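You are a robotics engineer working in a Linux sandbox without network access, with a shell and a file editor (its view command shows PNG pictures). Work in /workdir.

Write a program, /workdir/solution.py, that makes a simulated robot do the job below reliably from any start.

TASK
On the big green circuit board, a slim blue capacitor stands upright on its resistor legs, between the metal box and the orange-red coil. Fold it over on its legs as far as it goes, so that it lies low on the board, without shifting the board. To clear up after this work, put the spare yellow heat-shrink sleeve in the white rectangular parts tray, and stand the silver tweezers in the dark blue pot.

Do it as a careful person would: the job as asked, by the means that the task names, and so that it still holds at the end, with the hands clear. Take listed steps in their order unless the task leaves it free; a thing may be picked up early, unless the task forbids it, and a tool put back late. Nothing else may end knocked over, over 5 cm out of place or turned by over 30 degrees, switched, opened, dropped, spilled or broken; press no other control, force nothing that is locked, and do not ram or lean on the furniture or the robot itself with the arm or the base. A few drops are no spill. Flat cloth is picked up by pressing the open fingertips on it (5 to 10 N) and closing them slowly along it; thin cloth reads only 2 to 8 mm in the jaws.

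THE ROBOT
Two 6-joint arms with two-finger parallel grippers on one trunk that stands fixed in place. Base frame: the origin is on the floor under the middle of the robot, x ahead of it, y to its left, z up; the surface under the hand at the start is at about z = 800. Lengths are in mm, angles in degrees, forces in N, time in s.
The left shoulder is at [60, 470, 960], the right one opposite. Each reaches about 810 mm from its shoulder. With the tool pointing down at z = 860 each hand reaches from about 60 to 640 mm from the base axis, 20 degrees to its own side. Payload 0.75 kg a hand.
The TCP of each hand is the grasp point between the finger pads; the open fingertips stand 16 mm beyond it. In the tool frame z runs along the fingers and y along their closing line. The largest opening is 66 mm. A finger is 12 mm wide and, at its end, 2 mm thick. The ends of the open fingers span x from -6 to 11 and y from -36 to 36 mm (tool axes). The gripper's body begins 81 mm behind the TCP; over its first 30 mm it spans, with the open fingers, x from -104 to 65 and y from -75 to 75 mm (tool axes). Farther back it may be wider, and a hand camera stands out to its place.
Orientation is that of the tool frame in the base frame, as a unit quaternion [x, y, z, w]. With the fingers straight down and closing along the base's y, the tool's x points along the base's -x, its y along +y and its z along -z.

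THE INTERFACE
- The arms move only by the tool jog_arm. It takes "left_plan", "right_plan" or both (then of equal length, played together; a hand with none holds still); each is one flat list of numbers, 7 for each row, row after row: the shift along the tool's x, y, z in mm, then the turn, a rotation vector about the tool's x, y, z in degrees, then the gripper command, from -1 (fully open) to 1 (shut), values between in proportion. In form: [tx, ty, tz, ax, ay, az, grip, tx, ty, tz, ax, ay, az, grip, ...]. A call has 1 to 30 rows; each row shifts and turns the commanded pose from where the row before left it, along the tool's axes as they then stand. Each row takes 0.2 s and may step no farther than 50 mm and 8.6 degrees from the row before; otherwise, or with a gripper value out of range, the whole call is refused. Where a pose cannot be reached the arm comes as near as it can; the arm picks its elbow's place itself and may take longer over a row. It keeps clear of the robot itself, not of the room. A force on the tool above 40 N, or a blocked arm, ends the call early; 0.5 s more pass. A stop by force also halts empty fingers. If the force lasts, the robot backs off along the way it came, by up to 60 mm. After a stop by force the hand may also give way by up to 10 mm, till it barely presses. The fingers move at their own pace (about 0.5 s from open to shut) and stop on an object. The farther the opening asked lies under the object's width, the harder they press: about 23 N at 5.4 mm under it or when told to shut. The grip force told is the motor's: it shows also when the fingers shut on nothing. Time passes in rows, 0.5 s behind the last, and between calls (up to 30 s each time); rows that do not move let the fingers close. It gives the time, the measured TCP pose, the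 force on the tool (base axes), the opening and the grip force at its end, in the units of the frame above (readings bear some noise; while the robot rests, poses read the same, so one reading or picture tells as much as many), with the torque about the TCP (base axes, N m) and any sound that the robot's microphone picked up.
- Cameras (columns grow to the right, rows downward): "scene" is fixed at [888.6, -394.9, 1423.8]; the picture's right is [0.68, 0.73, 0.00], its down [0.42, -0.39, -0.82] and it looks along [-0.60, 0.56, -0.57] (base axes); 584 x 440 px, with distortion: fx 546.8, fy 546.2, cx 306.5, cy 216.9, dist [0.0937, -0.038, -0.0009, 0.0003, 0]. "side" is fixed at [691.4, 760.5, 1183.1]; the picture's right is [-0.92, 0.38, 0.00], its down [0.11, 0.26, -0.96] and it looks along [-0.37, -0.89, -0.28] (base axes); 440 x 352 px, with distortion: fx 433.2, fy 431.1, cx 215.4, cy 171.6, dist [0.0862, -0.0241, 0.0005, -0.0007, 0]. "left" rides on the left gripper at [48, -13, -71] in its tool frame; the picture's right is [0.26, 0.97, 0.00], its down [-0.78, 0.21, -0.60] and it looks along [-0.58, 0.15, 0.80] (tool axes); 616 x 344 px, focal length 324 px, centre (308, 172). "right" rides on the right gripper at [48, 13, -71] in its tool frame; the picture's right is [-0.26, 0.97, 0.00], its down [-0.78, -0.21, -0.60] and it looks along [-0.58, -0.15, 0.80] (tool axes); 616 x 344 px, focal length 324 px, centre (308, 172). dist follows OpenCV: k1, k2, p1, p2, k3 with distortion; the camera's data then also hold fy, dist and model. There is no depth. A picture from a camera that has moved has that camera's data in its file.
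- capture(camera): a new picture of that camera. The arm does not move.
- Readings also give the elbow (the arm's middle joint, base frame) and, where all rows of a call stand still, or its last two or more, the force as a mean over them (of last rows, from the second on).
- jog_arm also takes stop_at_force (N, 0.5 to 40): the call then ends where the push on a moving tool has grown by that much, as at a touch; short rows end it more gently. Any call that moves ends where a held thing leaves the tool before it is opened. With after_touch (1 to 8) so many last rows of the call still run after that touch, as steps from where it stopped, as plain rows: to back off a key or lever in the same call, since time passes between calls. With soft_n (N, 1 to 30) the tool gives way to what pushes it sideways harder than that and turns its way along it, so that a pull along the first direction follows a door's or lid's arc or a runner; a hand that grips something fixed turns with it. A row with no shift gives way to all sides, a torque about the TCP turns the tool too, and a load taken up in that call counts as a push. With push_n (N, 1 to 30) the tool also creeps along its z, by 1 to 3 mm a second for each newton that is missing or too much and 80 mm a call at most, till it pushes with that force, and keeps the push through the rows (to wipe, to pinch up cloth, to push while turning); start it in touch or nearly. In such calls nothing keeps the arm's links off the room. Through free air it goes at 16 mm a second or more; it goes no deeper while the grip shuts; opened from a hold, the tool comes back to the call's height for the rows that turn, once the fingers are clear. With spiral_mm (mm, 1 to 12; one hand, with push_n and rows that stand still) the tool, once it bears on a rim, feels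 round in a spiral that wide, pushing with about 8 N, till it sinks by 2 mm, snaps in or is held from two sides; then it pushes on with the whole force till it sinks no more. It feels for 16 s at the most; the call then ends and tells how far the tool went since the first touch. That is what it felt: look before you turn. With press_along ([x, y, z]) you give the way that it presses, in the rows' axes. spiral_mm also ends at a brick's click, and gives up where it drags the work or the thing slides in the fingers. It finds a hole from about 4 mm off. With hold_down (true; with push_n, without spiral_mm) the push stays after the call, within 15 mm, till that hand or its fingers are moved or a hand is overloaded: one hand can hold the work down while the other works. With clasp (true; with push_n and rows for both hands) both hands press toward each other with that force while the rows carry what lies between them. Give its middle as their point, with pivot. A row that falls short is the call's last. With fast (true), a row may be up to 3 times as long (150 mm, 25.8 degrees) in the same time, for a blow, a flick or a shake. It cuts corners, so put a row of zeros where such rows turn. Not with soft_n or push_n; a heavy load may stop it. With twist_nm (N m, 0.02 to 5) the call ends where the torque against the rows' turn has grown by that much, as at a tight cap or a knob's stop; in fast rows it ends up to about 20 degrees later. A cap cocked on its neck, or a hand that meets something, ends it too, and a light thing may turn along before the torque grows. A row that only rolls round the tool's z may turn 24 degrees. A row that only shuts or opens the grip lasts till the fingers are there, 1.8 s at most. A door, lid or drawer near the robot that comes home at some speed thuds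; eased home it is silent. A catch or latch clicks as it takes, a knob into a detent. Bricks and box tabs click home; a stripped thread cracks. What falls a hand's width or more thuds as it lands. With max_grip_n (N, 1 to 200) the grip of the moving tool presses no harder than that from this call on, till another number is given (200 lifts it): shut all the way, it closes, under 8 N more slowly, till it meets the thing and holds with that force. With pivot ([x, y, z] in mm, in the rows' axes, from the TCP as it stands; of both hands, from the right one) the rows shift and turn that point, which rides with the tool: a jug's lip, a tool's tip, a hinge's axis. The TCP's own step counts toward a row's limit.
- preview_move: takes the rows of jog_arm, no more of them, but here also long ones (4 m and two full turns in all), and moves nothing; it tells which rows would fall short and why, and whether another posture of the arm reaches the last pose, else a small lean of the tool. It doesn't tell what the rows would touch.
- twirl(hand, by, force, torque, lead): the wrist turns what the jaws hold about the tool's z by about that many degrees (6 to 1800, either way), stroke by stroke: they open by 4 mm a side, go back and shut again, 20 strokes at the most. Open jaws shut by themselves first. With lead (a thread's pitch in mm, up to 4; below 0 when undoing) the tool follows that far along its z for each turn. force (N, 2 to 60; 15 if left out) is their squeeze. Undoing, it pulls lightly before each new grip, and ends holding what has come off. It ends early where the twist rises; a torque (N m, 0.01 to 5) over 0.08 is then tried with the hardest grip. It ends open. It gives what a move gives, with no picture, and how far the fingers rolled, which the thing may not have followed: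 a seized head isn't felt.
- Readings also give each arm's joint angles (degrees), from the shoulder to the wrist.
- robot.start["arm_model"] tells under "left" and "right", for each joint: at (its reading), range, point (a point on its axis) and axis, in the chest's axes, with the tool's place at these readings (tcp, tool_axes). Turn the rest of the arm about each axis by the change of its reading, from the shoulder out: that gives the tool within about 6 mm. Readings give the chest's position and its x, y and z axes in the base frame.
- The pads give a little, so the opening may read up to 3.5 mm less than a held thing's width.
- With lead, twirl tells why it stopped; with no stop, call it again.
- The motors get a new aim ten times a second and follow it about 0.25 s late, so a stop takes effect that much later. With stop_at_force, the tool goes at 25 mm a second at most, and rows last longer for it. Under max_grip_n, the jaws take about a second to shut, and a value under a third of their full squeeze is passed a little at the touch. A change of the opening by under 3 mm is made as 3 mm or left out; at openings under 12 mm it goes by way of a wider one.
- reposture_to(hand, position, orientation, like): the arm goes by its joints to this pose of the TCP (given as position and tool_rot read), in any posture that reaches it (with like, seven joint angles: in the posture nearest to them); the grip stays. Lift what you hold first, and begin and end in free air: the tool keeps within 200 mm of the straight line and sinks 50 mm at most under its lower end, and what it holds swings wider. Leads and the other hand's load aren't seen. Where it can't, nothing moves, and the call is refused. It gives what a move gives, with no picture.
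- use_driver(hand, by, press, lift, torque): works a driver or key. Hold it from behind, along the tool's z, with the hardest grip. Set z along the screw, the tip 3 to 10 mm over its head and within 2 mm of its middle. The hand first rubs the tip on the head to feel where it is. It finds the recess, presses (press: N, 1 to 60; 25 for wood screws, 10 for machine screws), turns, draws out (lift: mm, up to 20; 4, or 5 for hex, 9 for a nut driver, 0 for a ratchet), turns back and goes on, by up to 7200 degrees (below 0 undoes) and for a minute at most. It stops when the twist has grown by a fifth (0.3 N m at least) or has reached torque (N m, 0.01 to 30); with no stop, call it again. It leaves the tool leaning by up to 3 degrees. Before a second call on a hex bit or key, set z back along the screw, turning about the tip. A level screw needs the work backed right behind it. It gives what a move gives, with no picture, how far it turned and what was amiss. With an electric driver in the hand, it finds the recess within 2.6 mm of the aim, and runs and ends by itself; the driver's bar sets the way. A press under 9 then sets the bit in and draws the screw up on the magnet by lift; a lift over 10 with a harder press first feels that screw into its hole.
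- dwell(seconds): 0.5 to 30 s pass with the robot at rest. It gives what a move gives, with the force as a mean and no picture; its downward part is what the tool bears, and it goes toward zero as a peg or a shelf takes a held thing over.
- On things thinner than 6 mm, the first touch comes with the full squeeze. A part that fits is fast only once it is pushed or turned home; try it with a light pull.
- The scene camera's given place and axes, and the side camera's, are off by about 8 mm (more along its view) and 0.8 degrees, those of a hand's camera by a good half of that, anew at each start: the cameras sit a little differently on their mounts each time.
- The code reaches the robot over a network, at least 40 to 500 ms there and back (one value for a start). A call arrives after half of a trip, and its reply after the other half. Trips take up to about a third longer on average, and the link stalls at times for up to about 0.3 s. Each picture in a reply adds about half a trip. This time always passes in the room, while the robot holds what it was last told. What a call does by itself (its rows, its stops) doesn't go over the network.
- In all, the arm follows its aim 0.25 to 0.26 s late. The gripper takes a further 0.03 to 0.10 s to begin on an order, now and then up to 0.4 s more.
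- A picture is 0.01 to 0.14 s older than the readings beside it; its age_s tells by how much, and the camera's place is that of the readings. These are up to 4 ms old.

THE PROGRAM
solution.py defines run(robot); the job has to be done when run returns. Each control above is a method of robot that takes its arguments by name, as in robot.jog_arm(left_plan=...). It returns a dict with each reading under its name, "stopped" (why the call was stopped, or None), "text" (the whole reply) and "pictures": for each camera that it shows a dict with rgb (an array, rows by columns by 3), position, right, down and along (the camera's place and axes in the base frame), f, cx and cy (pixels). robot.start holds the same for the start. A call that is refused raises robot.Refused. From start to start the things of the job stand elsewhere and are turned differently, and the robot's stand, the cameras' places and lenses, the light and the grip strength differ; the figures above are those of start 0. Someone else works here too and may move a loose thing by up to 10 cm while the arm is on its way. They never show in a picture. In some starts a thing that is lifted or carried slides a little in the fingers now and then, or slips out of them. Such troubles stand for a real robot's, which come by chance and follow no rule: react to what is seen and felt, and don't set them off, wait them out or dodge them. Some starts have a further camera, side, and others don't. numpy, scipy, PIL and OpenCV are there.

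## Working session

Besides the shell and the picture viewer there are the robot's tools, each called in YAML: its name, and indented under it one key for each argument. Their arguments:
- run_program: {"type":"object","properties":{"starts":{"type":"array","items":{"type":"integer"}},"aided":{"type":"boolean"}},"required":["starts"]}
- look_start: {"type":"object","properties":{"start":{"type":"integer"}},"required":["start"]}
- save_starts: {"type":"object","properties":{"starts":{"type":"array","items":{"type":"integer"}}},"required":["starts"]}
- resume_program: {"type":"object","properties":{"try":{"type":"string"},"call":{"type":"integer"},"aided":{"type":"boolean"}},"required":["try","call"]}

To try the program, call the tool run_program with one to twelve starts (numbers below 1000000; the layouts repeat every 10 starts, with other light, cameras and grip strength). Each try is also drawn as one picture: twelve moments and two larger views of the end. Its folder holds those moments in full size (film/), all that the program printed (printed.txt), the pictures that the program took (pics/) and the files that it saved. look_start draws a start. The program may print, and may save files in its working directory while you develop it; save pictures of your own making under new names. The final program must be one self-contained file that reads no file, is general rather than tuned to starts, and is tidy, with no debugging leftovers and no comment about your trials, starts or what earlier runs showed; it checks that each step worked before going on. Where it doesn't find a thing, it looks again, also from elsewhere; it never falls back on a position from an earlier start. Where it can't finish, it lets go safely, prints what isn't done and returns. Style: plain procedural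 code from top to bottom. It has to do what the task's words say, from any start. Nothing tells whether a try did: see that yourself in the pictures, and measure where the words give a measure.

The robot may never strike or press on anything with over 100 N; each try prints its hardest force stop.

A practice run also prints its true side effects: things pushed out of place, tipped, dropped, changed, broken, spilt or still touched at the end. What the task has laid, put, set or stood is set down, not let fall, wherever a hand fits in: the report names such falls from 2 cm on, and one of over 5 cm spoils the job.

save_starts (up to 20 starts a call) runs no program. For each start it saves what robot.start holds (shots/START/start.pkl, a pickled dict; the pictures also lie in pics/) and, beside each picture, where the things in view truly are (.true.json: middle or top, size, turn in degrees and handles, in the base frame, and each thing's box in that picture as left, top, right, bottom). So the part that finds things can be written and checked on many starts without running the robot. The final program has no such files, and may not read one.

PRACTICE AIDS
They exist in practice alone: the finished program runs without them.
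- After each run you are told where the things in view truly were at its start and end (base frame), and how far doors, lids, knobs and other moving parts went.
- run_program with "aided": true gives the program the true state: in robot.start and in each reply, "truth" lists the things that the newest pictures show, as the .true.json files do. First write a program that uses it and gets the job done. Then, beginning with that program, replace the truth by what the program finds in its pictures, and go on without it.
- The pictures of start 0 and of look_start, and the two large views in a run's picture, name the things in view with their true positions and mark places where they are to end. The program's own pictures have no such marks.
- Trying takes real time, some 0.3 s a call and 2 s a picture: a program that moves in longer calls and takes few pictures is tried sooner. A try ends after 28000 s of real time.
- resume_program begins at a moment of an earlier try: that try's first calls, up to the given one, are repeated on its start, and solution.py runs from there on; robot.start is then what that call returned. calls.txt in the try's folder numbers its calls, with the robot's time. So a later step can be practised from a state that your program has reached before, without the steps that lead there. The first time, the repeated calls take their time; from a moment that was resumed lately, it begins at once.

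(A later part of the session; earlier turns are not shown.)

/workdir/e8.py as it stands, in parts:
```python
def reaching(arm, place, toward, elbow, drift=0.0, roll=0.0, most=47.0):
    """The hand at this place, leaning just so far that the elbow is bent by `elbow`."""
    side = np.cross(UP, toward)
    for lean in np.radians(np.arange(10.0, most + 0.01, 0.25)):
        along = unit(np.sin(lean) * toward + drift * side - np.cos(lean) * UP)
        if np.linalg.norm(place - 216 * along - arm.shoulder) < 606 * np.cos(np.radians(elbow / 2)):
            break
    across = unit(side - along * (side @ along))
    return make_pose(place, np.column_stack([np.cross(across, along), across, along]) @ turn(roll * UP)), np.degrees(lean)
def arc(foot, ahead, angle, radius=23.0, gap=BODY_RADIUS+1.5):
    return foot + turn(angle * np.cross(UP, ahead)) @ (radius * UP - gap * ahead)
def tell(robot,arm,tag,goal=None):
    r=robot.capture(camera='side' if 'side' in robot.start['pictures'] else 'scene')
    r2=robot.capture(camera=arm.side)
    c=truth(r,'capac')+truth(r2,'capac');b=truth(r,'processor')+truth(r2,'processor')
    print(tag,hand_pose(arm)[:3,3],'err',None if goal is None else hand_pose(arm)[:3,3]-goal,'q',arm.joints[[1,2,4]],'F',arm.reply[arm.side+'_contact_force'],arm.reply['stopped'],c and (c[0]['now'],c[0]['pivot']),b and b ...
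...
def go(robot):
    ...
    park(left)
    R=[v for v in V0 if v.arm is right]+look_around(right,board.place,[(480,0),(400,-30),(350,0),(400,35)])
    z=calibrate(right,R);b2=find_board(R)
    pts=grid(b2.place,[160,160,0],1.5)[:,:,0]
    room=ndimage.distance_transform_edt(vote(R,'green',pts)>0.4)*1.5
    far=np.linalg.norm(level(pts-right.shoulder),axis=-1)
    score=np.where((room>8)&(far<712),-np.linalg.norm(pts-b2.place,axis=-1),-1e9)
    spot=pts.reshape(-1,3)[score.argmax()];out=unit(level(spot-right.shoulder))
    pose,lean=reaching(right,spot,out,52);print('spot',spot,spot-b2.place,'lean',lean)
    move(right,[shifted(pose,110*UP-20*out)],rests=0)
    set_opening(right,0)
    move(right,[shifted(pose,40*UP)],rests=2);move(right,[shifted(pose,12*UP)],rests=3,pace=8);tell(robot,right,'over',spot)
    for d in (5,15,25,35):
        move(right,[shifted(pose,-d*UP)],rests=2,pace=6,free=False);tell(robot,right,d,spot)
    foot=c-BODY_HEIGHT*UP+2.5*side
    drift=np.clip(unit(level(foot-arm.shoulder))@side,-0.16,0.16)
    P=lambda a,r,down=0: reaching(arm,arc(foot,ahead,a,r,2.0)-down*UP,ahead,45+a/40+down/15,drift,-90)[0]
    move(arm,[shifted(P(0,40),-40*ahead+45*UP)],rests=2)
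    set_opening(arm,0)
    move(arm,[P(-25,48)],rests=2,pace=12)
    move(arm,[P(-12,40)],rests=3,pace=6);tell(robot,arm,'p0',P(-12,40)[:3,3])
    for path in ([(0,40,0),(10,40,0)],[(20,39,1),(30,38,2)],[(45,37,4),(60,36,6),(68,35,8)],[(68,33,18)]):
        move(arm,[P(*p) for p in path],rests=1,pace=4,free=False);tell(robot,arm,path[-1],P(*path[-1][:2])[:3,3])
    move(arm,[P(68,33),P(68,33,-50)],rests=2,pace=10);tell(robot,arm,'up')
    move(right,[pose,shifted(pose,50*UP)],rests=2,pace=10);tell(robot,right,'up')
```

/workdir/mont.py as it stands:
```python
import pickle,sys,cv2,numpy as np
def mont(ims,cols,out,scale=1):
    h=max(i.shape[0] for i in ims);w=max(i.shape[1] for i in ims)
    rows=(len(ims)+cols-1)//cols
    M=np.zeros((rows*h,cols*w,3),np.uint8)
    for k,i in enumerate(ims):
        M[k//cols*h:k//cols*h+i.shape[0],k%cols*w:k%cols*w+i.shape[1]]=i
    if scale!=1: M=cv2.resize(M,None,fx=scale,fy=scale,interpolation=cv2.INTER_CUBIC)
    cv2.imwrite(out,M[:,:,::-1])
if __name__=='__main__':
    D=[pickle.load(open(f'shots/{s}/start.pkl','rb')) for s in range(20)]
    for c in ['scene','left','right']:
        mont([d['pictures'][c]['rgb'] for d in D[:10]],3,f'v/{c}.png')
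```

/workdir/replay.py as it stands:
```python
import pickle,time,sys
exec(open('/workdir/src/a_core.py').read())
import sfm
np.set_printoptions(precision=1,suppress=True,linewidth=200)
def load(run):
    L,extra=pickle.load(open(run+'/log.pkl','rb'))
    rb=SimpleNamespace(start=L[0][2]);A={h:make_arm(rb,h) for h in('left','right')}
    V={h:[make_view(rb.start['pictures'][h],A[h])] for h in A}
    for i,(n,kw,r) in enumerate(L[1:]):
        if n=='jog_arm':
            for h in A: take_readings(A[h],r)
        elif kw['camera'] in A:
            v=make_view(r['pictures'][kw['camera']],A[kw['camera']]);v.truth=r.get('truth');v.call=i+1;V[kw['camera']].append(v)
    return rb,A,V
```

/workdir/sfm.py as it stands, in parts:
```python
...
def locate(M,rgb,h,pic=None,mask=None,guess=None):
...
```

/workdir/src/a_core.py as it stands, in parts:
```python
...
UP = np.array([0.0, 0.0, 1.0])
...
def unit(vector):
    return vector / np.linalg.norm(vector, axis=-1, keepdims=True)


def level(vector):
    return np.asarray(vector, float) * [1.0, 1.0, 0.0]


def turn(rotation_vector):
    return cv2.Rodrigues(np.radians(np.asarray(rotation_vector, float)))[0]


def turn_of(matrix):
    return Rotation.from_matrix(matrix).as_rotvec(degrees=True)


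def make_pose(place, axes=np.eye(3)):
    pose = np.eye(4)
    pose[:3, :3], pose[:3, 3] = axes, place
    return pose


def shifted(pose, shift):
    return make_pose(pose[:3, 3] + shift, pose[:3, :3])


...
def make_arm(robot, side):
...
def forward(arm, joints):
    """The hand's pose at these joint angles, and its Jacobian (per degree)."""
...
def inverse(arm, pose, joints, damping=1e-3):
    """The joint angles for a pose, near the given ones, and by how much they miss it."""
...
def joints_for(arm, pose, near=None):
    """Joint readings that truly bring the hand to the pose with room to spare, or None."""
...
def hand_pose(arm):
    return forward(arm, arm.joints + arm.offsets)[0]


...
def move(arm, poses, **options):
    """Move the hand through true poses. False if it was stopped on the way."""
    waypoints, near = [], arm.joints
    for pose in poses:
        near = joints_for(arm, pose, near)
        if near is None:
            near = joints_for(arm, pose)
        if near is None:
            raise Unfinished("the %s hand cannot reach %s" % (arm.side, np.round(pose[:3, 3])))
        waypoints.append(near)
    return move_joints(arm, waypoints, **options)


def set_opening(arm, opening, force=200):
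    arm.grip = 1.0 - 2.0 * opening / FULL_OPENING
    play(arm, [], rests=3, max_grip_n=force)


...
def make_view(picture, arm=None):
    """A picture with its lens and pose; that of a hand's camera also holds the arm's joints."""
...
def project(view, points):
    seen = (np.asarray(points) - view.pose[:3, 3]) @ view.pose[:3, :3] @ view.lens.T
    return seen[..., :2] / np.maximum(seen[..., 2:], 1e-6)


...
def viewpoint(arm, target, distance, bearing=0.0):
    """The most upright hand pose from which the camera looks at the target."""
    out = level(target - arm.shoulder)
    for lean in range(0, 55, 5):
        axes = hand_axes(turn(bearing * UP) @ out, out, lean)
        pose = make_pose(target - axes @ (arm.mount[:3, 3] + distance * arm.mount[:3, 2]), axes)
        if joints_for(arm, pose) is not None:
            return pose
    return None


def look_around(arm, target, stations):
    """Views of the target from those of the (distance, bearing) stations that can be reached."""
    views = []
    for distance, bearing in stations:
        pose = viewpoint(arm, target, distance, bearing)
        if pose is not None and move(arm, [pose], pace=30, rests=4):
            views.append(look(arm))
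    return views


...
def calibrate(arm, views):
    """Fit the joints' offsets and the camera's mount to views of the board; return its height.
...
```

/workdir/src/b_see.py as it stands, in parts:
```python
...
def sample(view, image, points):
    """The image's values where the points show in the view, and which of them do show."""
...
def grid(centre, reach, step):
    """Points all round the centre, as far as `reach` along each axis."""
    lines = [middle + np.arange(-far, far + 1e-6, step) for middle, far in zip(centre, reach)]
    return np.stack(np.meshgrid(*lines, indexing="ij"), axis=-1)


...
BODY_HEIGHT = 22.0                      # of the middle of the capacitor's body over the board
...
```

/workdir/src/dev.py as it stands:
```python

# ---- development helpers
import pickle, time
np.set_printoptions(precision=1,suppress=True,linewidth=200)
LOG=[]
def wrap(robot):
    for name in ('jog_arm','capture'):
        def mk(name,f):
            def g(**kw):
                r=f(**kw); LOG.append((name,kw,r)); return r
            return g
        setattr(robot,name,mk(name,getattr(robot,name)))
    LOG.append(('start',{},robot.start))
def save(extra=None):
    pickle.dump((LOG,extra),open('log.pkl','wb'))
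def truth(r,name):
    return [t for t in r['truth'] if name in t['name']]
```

View /workdir/v/a.png

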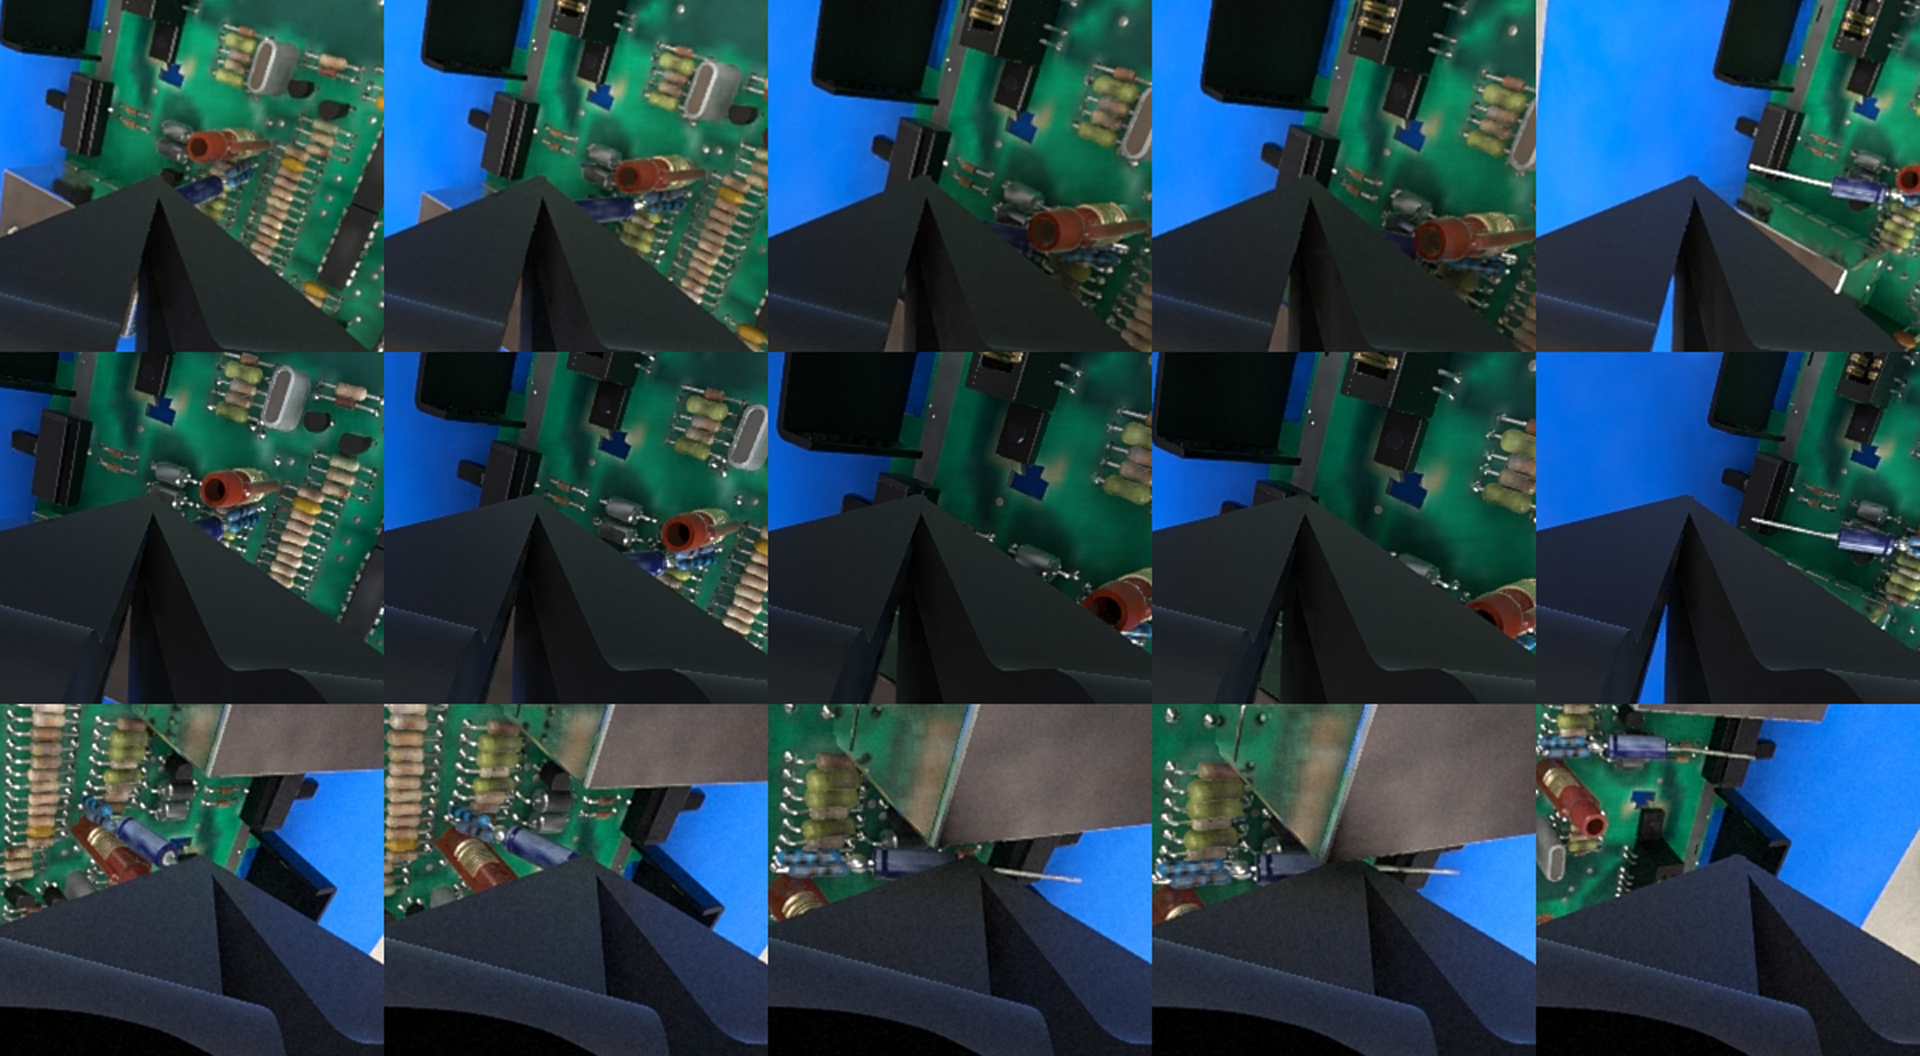

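```bash
cd /workdir && cat > t11.py <<'E'
exec(open('replay.py').read());exec(open('src/b_see.py').read())
M=pickle.load(open('map.pkl','rb'))
for run in sys.argv[1:]:
    rb,A,V=load(run);a=A['left'];V=V['left'];s=int(run.split('start')[1]);dy={2:-50,7:-50,4:50}.get(s%10,0)
    n=6 if s==4 else 8
    calibrate(a,V[:n]);print(run,a.mount[:3,3]-a.given_mount[:3,3])
    for v in V[n-1:]:
        g=sfm.locate(M,v.rgb,'left')
        if g is None: print('  none');continue
        T=make_pose(g[0],g[1])@np.linalg.inv(a.mount);C=forward(a,v.joints+a.offsets)[0]
        print('  ',g[2],'tip(board frame)',T[:3,3],'z',T[:3,2]*100,'cal-true',C[:3,3]-T[:3,3]-[0,dy,0],turn_of(C[:3,:3]@T[:3,:3].T))
E
python3 t11.py runs/010_start1 runs/010_start4 runs/009_start0
```

```text
runs/010_start1 [ 3.7  3.8 -2.5]
   215 tip(board frame) [618.6 116.4 879.7] z [ 31.3 -14.5 -93.9] cal-true [ 9.5  8.9 -0.6] [-0.3  0.3  0.9]
   69 tip(board frame) [650.3 167.4 840.2] z [ 50.9 -14.4 -84.9] cal-true [ 9.6  8.9 -1.3] [-0.1  0.5  0.7]
   80 tip(board frame) [665.6 161.1 846.6] z [ 58.5 -16.3 -79.4] cal-true [10.   9.1 -1.4] [0.1 0.6 0.8]
   38 tip(board frame) [679.3 159.6 841.9] z [ 64.9 -14.8 -74.7] cal-true [ 9.7 10.1 -1. ] [-1.4  0.5  0.8]
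   20 tip(board frame) [699.1 159.1 825.1] z [ 73.1 -11.5 -67.3] cal-true [ 8.3 10.   0.4] [-4.2  0.4  0.2]
   37 tip(board frame) [698.1 158.6 827.3] z [ 74.3 -17.8 -64.5] cal-true [11.   9.5 -1.7] [0.  0.5 0.9]
   75 tip(board frame) [691.9 163.  875.2] z [ 68.7 -15.4 -71. ] cal-true [11.1  9.7 -2. ] [-0.3  0.5  0.9]
runs/010_start4 [-5.9  6.9  4.3]
   132 tip(board frame) [598.1 187.5 881.7] z [  -1.1   -1.  -100. ] cal-true [-5.1 -2.8 -0.1] [ 0.6 -0.1 -0.7]
   21 tip(board frame) [658.8 159.7 838.5] z [ 42.4 -18.3 -88.7] cal-true [-7.3 -3.4 -3. ] [ 1.2  2.3 -0.6]
   25 tip(board frame) [670.4 158.2 845.3] z [ 53.  -17.8 -82.9] cal-true [-4.8 -3.6 -3.3] [ 1.   3.9 -0.8]
   13 tip(board frame) [687.1 154.2 852.8] z [ 51.2 -16.  -84.4] cal-true [ -5.2  -1.7 -11.6] [-0.8 -1.6 -0.6]
  none
  none
   25 tip(board frame) [698.6 156.4 876.8] z [ 60.3 -15.5 -78.2] cal-true [-5.3 -1.4 -2.3] [-1.   1.6 -0.9]
runs/009_start0 [-7.7 -1.9  6.2]
   218 tip(board frame) [608.3 115.  885.4] z [ 30.5 -16.1 -93.9] cal-true [3.3 9.7 0.6] [0.3 0.2 0.6]
   22 tip(board frame) [652.5 162.2 861.6] z [ 55.2 -13.6 -82.3] cal-true [ 6.4 13.3 -3.8] [-0.2 -1.1  0.3]
   37 tip(board frame) [663.8 164.9 846.1] z [ 55.2 -15.3 -82. ] cal-true [ 5.6 10.3 -1.1] [ 0.2 -0.5  1.1]
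   21 tip(board frame) [670.2 164.3 841.9] z [ 54.3 -16.4 -82.3] cal-true [11.2  8.6 -4.9] [ 0.8 -1.   1.2]
   12 tip(board frame) [695.  179.1 807.8] z [ 60.2 -25.  -75.9] cal-true [ 4.2 -7.2 14. ] [2.9 4.1 6.6]
   19 tip(board frame) [694.2 155.5 811.1] z [ 61.6 -13.8 -77.6] cal-true [ 6.8 16.5  7.6] [-0.3  2.5 -0.6]
   32 tip(board frame) [672.4 162.3 870.8] z [ 56.2 -12.5 -81.8] cal-true [ 9.6 12.7  0.4] [-0.8  0.1 -0. ]
```

```bash
cd /workdir && cat > t12.py <<'E'
exec(open('replay.py').read())
rb,A,V=load('runs/010_start1');a=A['left']
for dy in (50,0,-50):
  for elbow in (45,35,28):
    out=[]
    for drift in (0,0.07,0.14,0.21,0.3):
      for L in np.arange(0,60,0.5):
        z=unit(np.array([np.sin(np.radians(L)),-drift,-np.cos(np.radians(L))]));x=unit(np.array([0,1,0])-z*z[1])
        q,m=inverse(a,make_pose([702,163+dy,823],np.column_stack([x,np.cross(z,x),z])),[27,58,45,-9,40,-55])
        if m<0.1 and q[2]>elbow: break
      d=10/np.sin(np.radians(73-L));out.append((drift,float(L),round(float(5+(0.24+drift)*d),1)))
    print(dy,elbow,out)
for q3 in (20,30,40,50,60):
    p=forward(a,np.array([0,50,q3,0,40,0.]))[0];print(q3,np.linalg.norm(p[:3,3]-216*p[:3,2]-a.shoulder))
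E
python3 t12.py
```

```text
50 45 [(0, 35.5, 8.9), (0.07, 33.5, 9.9), (0.14, 31.5, 10.7), (0.21, 30.0, 11.6), (0.3, 28.5, 12.7)]
50 35 [(0, 31.0, 8.6), (0.07, 29.0, 9.5), (0.14, 27.5, 10.3), (0.21, 26.0, 11.2), (0.3, 24.5, 12.2)]
50 28 [(0, 29.0, 8.5), (0.07, 27.0, 9.3), (0.14, 25.5, 10.2), (0.21, 24.0, 11.0), (0.3, 22.5, 12.0)]
0 45 [(0, 45.0, 10.1), (0.07, 42.0, 11.0), (0.14, 39.0, 11.8), (0.21, 37.0, 12.7), (0.3, 35.0, 13.8)]
0 35 [(0, 39.5, 9.3), (0.07, 37.0, 10.3), (0.14, 34.5, 11.1), (0.21, 32.5, 11.9), (0.3, 30.5, 13.0)]
0 28 [(0, 37.0, 9.1), (0.07, 34.5, 10.0), (0.14, 32.0, 10.8), (0.21, 30.5, 11.7), (0.3, 28.5, 12.7)]
-50 45 [(0, 59.5, 15.3), (0.07, 54.5, 14.8), (0.14, 50.5, 14.9), (0.21, 47.5, 15.5), (0.3, 44.0, 16.1)]
-50 35 [(0, 52.5, 11.9), (0.07, 48.0, 12.3), (0.14, 44.5, 13.0), (0.21, 41.5, 13.6), (0.3, 39.0, 14.7)]
-50 28 [(0, 49.0, 10.9), (0.07, 45.0, 11.6), (0.14, 41.5, 12.3), (0.21, 39.0, 13.0), (0.3, 36.5, 14.1)]
20 602.4622543060368
30 595.9574996198689
40 584.9178595251857
50 569.4273935978848
60 549.604057082668
```

```bash
cd /workdir && python3 - <<'E'
s=open('src/a_core.py').read()
s=s.replace('''    waypoints, near = [], arm.joints
    for pose in poses:''','''    waypoints, near = [], arm.joints
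    for pose in poses:''')
s=s.replace('''        if joints_for(arm, pose) is not None:
            return pose
    return None''','''        joints = joints_for(arm, pose)
        if joints is not None and joints[2] > 45:
            return pose
    return None''')
s=s.replace("if pose is not None and move(arm, [pose], pace=30, rests=4):","if pose is not None and any(move(arm, [pose], pace=30, rests=4) for _ in range(2)):")
open('src/a_core.py','w').write(s)
s=open('e8.py').read()
s=s.replace("np.radians(elbow / 2)","np.radians((elbow-10) / 2)")
a=s.index("    foot=c-BODY_HEIGHT*UP+2.5*side")
s=s[:a]+'''    foot=c-BODY_HEIGHT*UP+2.5*side
    drift=0.14*np.sign(unit(level(foot-arm.shoulder))@side)
    P=lambda a,r,down=0,y=0,e=40: reaching(arm,arc(foot,ahead,a,r,2.0)-down*UP+y*side,ahead,e+a/40+down/15,drift,90)[0]
    move(arm,[shifted(P(0,40),-40*ahead+45*UP)],rests=2)
    set_opening(arm,0)
    move(arm,[P(-25,48)],rests=2,pace=12)
    move(arm,[P(-12,42)],rests=3,pace=6);tell(robot,arm,'p0',P(-12,42)[:3,3])
    for path in ([(0,42,0,1),(10,42,0,2),(20,41,1,2),(30,40,2,2)],[(45,39,4,2),(60,38,6,2),(68,37,8,2)],[(68,35,18,2)]):
        move(arm,[P(*p) for p in path],rests=1,pace=4,free=False);tell(robot,arm,path[-1],P(*path[-1][:2])[:3,3])
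    move(arm,[P(68,35),P(68,35,-25)],rests=2,pace=10);tell(robot,arm,'up')
    for e in (36,54):
      for y in (-7,-3,1,5):
        move(arm,[P(68,38,-25,y,e)],rests=1,pace=10);move(arm,[P(68,38,-12,y,e)],rests=3,pace=6);b=hand_pose(arm)[:3,3]-foot
        move(arm,[P(68,38,12,y,e)],rests=3,pace=5,free=False);h=hand_pose(arm)
        print(e,y,'lean',round(np.degrees(np.arccos(-h[2,2]))),'before',b+[663,164.2,806],'stop',h[:3,3]-foot+[663,164.2,806],arm.reply['left_contact_force'])
        move(arm,[P(68,38,-25,y,e)],rests=0,pace=10)
    tell(robot,arm,'end')
    move(right,[pose,shifted(pose,50*UP)],rests=2,pace=10);tell(robot,right,'up')
'''
s=s.replace("for d in (5,15,25,35):","for d in (10,30):").replace("far<712","far<722").replace("reaching(right,spot,out,52)","reaching(right,spot,out,45)")
open('e9.py','w').write(s)
E
cat src/a_core.py src/b_see.py src/dev.py e9.py > solution.py
```

```text
(no output)
```

run_program:
  starts: [1]
  aided: true

```text
start 1: the program ran to its end; ended at 183 s after 91 calls; force stops 0; side effects: none; picture: runs/011_start1/film.png
truly, at the start (base frame, mm): upright blue capacitor middle [663.0, 161.0, 824.0], turned to -0.0 degrees (shut 0.0, open 68.0); wide heat-shrink sleeve middle [410.0, 270.0, 803.0], turned -90.0 degrees; white parts tray top [380.0, 150.0, 803.0], turned -90.0 degrees; curved tweezers middle [336.0, 26.0, 801.0], turned -164.0 degrees; tool pot middle [374.0, -86.0, 840.0], turned -68.0 degrees; tweezers leaf middle [335.0, 26.0, 805.0], turned to 5.0 degrees (shut 5.0, open 0.0); one-amp ceramic fuse middle [416.0, 166.0, 806.0], turned -90.0 degrees; cement resistor middle [386.0, 150.0, 806.0], turned -82.0 degrees; cement resistor middle [362.0, 150.0, 806.0], turned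 -96.0 degrees; white parts tray middle [380.0, 150.0, 807.0], turned -90.0 degrees; two-amp ceramic fuse middle [410.0, 136.0, 806.0], turned -70.0 degrees; flux brush middle [559.0, 395.0, 807.0], turned -28.0 degrees; video chip middle [609.0, 172.0, 811.0], turned -90.0 degrees; thin heat-shrink sleeve middle [538.0, -2.0, 803.0], turned -70.0 degrees; wide heat-shrink sleeve middle [534.0, -72.0, 805.0], turned -80.0 degrees; solvent dish middle [650.0, 435.0, 815.0], turned -90.0 degrees
truly, at the end (base frame, mm): upright blue capacitor middle [686.0, 162.0, 813.0], turned to 68.0 degrees (shut 0.0, open 68.0); wide heat-shrink sleeve middle [410.0, 270.0, 803.0], turned -90.0 degrees; white parts tray top [380.0, 150.0, 803.0], turned -90.0 degrees; curved tweezers middle [336.0, 26.0, 801.0], turned -164.0 degrees; tool pot middle [374.0, -86.0, 840.0], turned -68.0 degrees; channel switch middle [732.0, 161.0, 810.0], slid to 0.1 (shut 0.0, open 5.0); processor chip middle [604.0, 9.0, 811.0], turned -90.0 degrees; board power switch middle [616.0, -43.0, 816.0], slid to 0.1 (shut 0.0, open 6.0); hue trimmer wheel middle [663.0, 100.0, 810.0], turned to -0.0 degrees (shut -130.0, open 130.0); video chip middle [614.0, 173.0, 811.0], turned -90.0 degrees; console circuit board middle [648.0, 80.0, 819.0], turned -90.0 degrees; phase trimmer wheel middle [641.0, 101.0, 810.0], turned to -0.0 degrees (shut -130.0, open 130.0); reset button middle [653.0, -43.0, 814.0], slid to -0.0 (shut 0.0, open 2.0); wide heat-shrink sleeve middle [536.0, -72.0, 805.0], turned -80.0 degrees; bus buffer chip middle [634.0, 70.0, 811.0], turned -90.0 degrees; ram one memory chip middle [674.0, 66.0, 811.0], turned -90.0 degrees
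truly, parts that move: upright blue capacitor turns from 0 (shut) to 68 (open) degrees: -0 at the start, -0 to 68 on the way, 68 at the end; tweezers leaf turns from 5 (shut) to 0 (open) degrees: 5 at the start, 5 to 5 on the way, 5 at the end; phase trimmer wheel turns from -130 (shut) to 130 (open) degrees: -0 at the start, -0 to -0 on the way, -0 at the end; board power switch slides from 0 (shut) to 6 (open) mm: 0 at the start, 0 to 0.1 on the way, 0.1 at the end; hue trimmer wheel turns from -130 (shut) to 130 (open) degrees: -0 at the start, -0 to -0 on the way, -0 at the end; channel switch slides from 0 (shut) to 5 (open) mm: 0 at the start, 0 to 0.1 on the way, 0.1 at the end; reset button slides from 0 (shut) to 2 (open) mm: -0 at the start, -0 to -0 on the way, -0 at the end
capacitor score 0.16897053477212445 0.04364380825998472
[670.9 170.2 827.5] 0.34933850857453336 804.4266346714613
ahead [100.    1.7  -0. ]
spot [595.5  -5.  805.5] [-58. -70.   0.] lean 37.5
over [592.8  -5.4 814.2] err [-2.7 -0.4  8.7] q [59.3 44.  41.2] F [2.9, 2.0, 5.4] None (-0.0, [663.0, 157.0, 806.0]) [600.0, 8.0, 811.0]
10 [596.   -2.4 806.3] err [0.5 2.6 0.8] q [60.2 44.4 38.3] F [-16.8, -15.1, 11.2] None (0.0, [664.0, 158.0, 806.0]) [600.0, 9.0, 811.0]
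30 [601.7   5.2 806.4] err [ 6.2 10.2  0.9] q [61.4 43.2 35.9] F [-12.9, -9.4, 16.8] None (-0.0, [665.0, 159.0, 806.0]) [601.0, 9.0, 811.0]
p0 [661.5 173.1 848.4] err [1.3 0.6 2.2] q [56.6 39.  61.5] F [-3.3, 1.3, 4.0] None (0.0, [665.0, 159.0, 806.0]) [602.0, 10.0, 811.0]
(30, 40, 2, 2) [688.9 173.  839. ] err [-0.3  0.  -2.1] q [58.3 40.2 51.9] F [-5.6, -0.1, 7.9] None (25.0, [666.0, 159.0, 806.0]) [602.0, 10.0, 811.0]
(68, 37, 8, 2) [706.9 173.2 822. ] err [ 2.4 -0.1  0.8] q [60.3 41.9 43.3] F [-14.3, 6.3, 9.6] None (63.8, [666.0, 159.0, 806.0]) [602.0, 10.0, 811.0]
(68, 35, 18, 2) [708.6 172.4 819.7] err [ 6.  -0.8 -0.8] q [60.4 42.4 41.8] F [-16.2, 7.1, 11.2] None (68.0, [666.0, 159.0, 806.0]) [602.0, 10.0, 811.0]
up [703.4 173.  845.7] err None q [58.8 39.6 48.2] F [-1.7, 1.3, -7.5] None (68.0, [666.0, 159.0, 806.0]) [603.0, 10.0, 811.0]
36 -7 lean 38 before [699.8 157.4 840.7] stop [700.  156.2 815.7] [3.5, -1.4, 6.7]
36 -3 lean 37 before [696.2 163.2 826.5] stop [698.8 160.8 818.7] [-1.0, 0.2, 12.8]
36 1 lean 37 before [696.6 168.4 826.1] stop [699.8 163.3 818.6] [14.6, -8.7, 10.9]
36 5 lean 36 before [697.2 167.9 825.3] stop [699.  164.7 821.2] [-3.9, -1.7, 7.2]
54 -7 lean 49 before [695.1 156.7 828.1] stop [701.2 157.5 822.1] [-9.8, 5.0, 11.3]
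54 -3 lean 48 before [696.5 163.3 829.7] stop [701.  161.8 821.6] [-6.0, 3.5, 11.0]
54 1 lean 48 before [697.6 166.8 829.4] stop [700.3 163.2 821.6] [4.4, -2.3, 10.1]
54 5 lean 48 before [697.4 170.6 831.5] stop [698.5 163.4 821.8] [6.2, -5.6, 11.1]
end [706.3 176.7 849. ] err None q [53.5 53.7 33.1] F [-3.8, 1.3, -7.9] None (68.0, [669.0, 158.0, 806.0]) [604.0, 9.0, 811.0]
up [596.   -5.9 859.7] err None q [56.1 41.7 45.8] F [-0.7, -1.2, -8.1] None (68.0, [669.0, 158.0, 806.0]) [604.0, 9.0, 811.0]
```

```bash
cd /workdir && cat > t13.py <<'E'
exec(open('replay.py').read())
from mont import mont
ims=[]
for s,cam,h in ((0,'scene','right'),(0,'side','right'),(1,'scene','right'),(3,'side','right'),(5,'scene','right'),(8,'scene','right'),(2,'side','right'),(6,'side','right')):
    st=pickle.load(open(f'shots/{s}/start.pkl','rb'));rb=SimpleNamespace(start=st);a=make_arm(rb,h)
    if cam not in st['pictures']: continue
    v=make_view(st['pictures'][cam]);T=hand_pose(a);k=4
    im=cv2.resize(np.uint8(255*(v.rgb/255)**0.55),None,fx=k,fy=k,interpolation=cv2.INTER_CUBIC)
    C=np.array(list(product((-106.5,62.5),(-75,75),(-97.5,-127.5))));P=project(v,C@T[:3,:3].T+T[:3,3])*k
    for i,j in combinations(range(8),2):
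        if np.sum(C[i]!=C[j])==1: cv2.line(im,tuple(P[i].astype(int)),tuple(P[j].astype(int)),(255,255,0),1)
    for q,col in(((0,33,0),(255,0,0)),((0,-33,0),(255,0,0)),(a.mount[:3,3],(0,255,0))):
        cv2.circle(im,tuple((project(v,T[:3,:3]@q+T[:3,3])*k).astype(int)),4,col,-1)
    x,y=(project(v,T[:3,3]-90*T[:3,2])*k).astype(int)
    im=np.pad(im,((400,400),(400,400),(0,0)))[y+150:y+650,x+100:x+700]
    if im.shape[:2]==(500,600): ims.append(im)
mont(ims[:6],3,'v/a.png')
E
python3 t13.py
```

```text
(no output)
```

View /workdir/v/a.png

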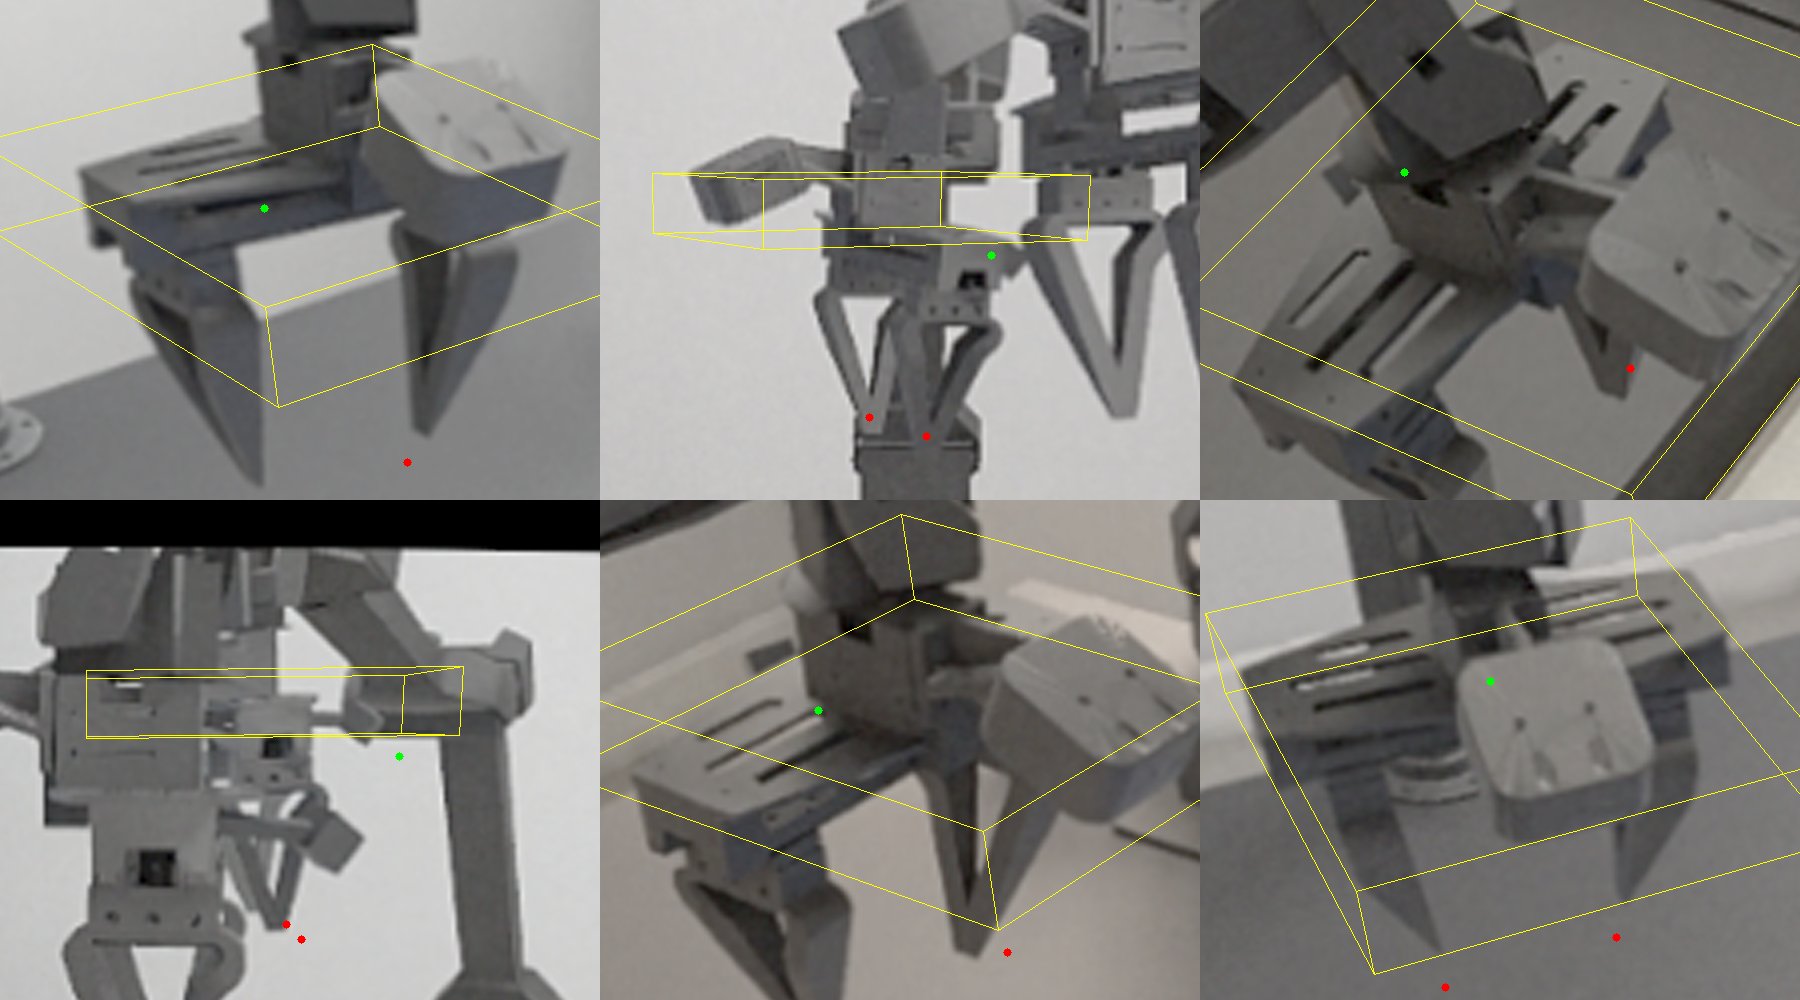

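```bash
cd /workdir && python3 - <<'E'
import pickle
from mont import mont
D=[pickle.load(open(f'shots/{s}/start.pkl','rb')) for s in range(20)]
mont([d['pictures']['right']['rgb'][:260] for d in D],4,'v/a.png',0.8)
mont([d['pictures']['scene']['rgb'] for d in D[:12]],4,'v/b.png',0.8)
E
```

```text
(no output)
```

View /workdir/v/a.png

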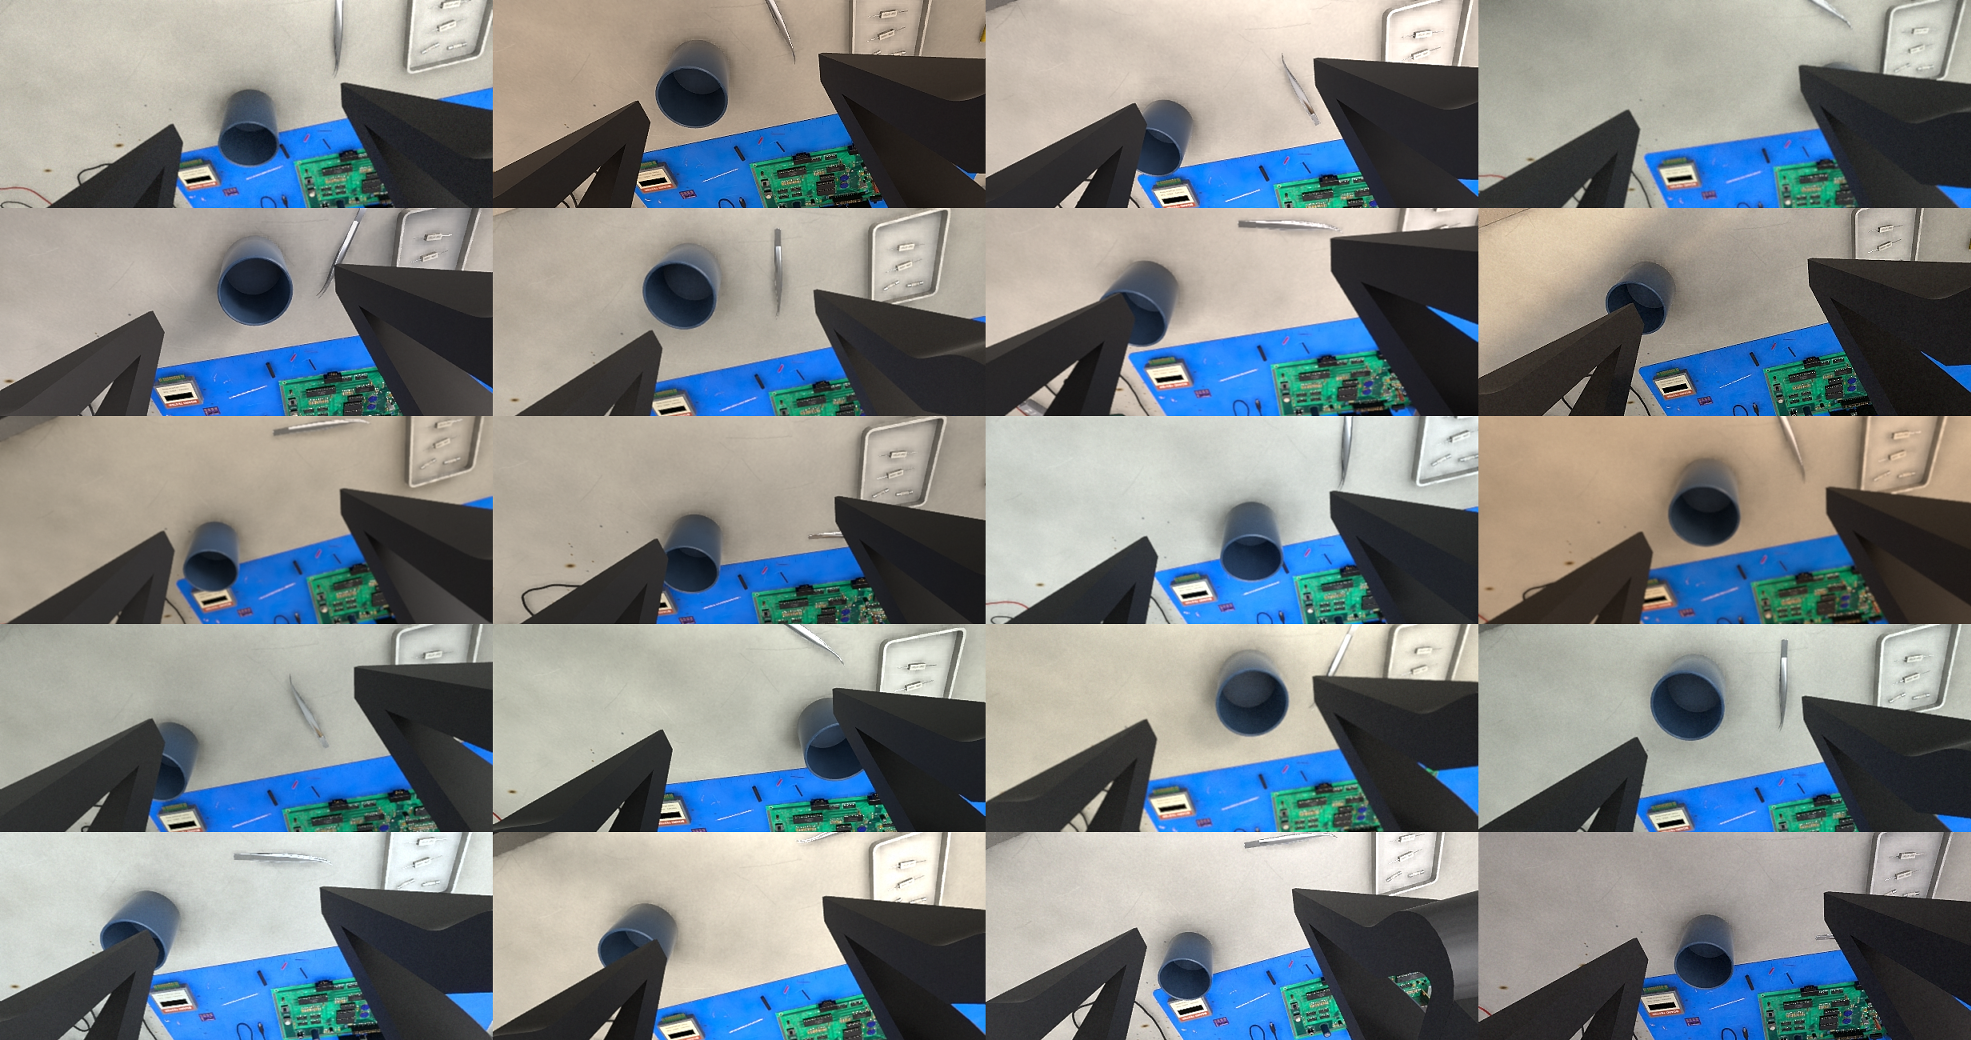

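View /workdir/v/b.png

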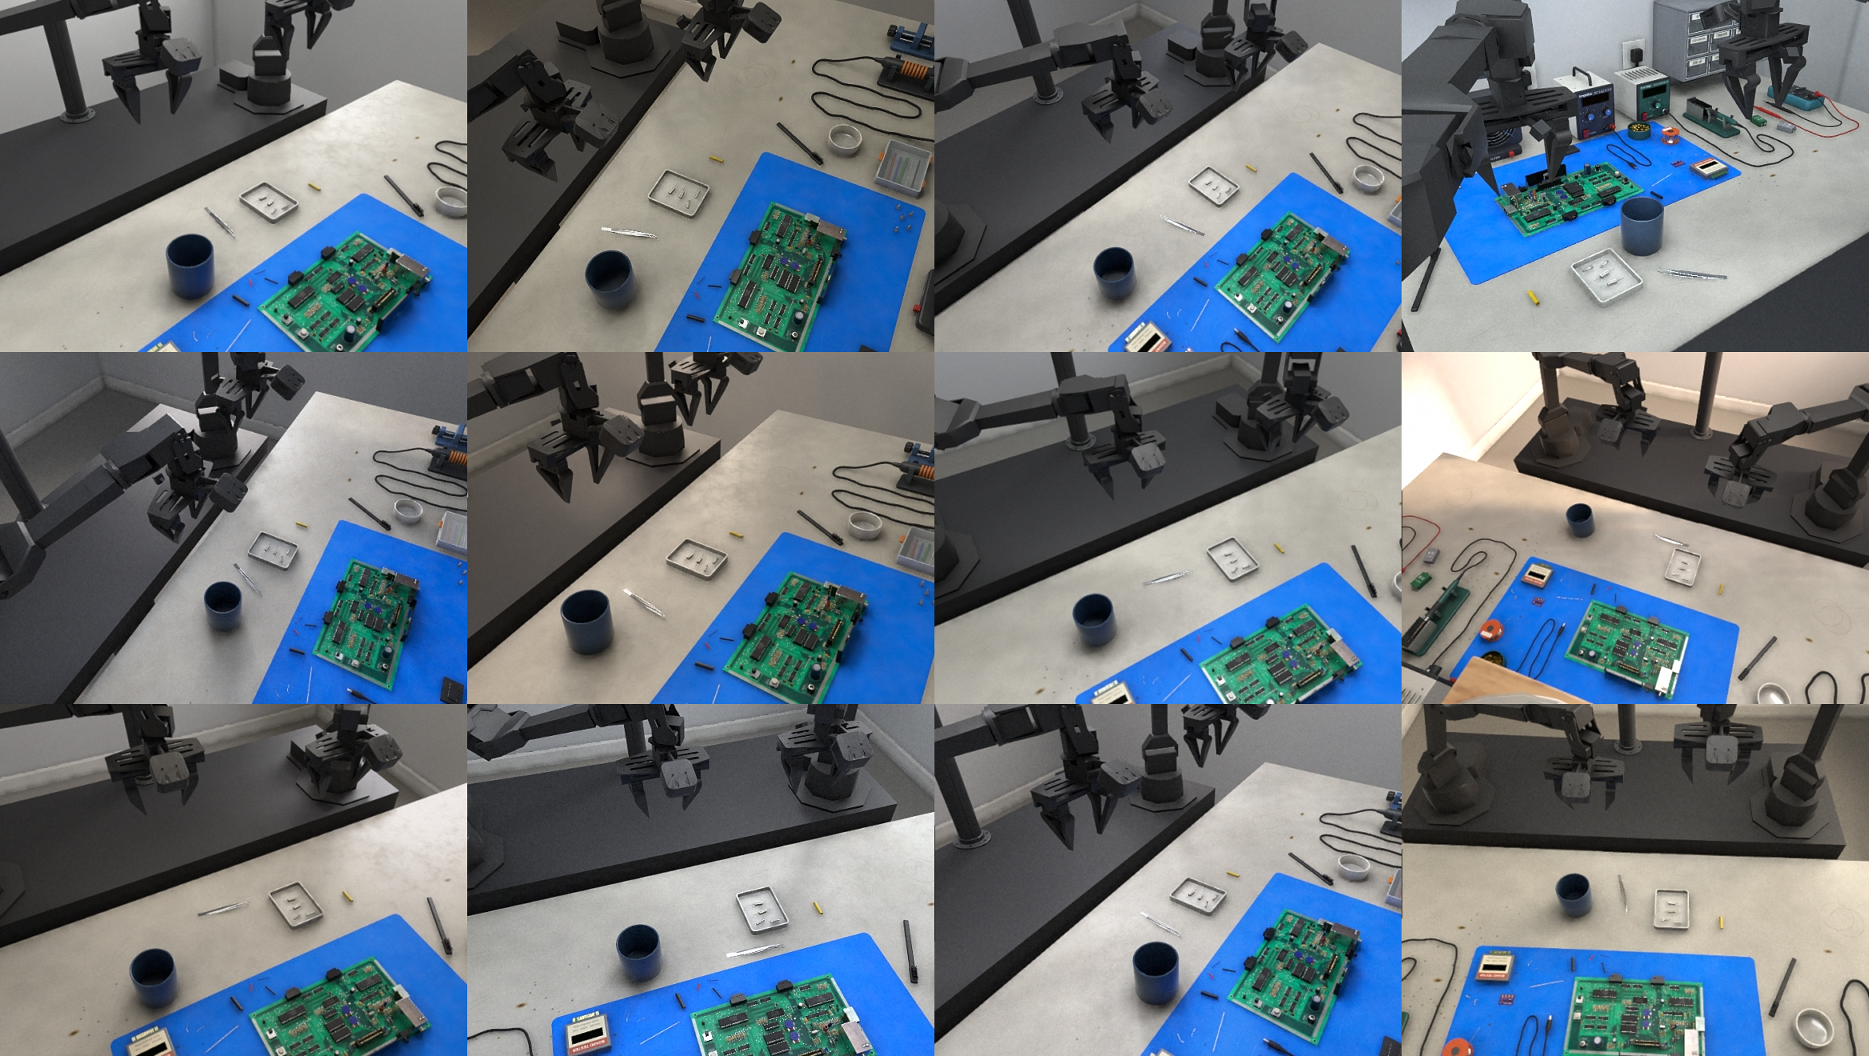

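```bash
cd /workdir && cat > t14.py <<'E'
exec(open('replay.py').read());exec(open('src/b_see.py').read())
from mont import mont
TW={0:(357,31,173),1:(336,26,-164),2:(403,-45,18),3:(302,24,-131),4:(363,93,153),5:(361,-8,171),6:(347,-11,-104),7:(299,35,91),8:(316,3,-100),9:(471,101,-95)}
ims=[]
def crop(v,s):
    x,y,yaw=TW[s%10];R=turn(yaw*UP)
    pts=grid([0,0,0],[32,95,0],0.6)[:,:,0][...,[1,0,2]]@R.T+[x,y,802]
    c=[sample(v,v.rgb[...,k].astype(np.float32),pts) for k in range(3)]
    if c[0][1].mean()>0.8: ims.append(np.dstack([x[0] for x in c]).astype(np.uint8))
for s in (0,7,4):
    rb,A,V=load(f'runs/006_start{s}')
    for h in A:
        calibrate(A[h],V[h][:5])
        for v in V[h]:
            v.pose=forward(A[h],v.joints+A[h].offsets)[0]@A[h].mount;crop(v,s)
for s in range(20):
    st=pickle.load(open(f'shots/{s}/start.pkl','rb'))
    for k in ('scene','right'): crop(make_view(st['pictures'][k]),s)
print(len(ims));mont(ims,6,'v/a.png')
E
python3 t14.py
```

```text
37
```

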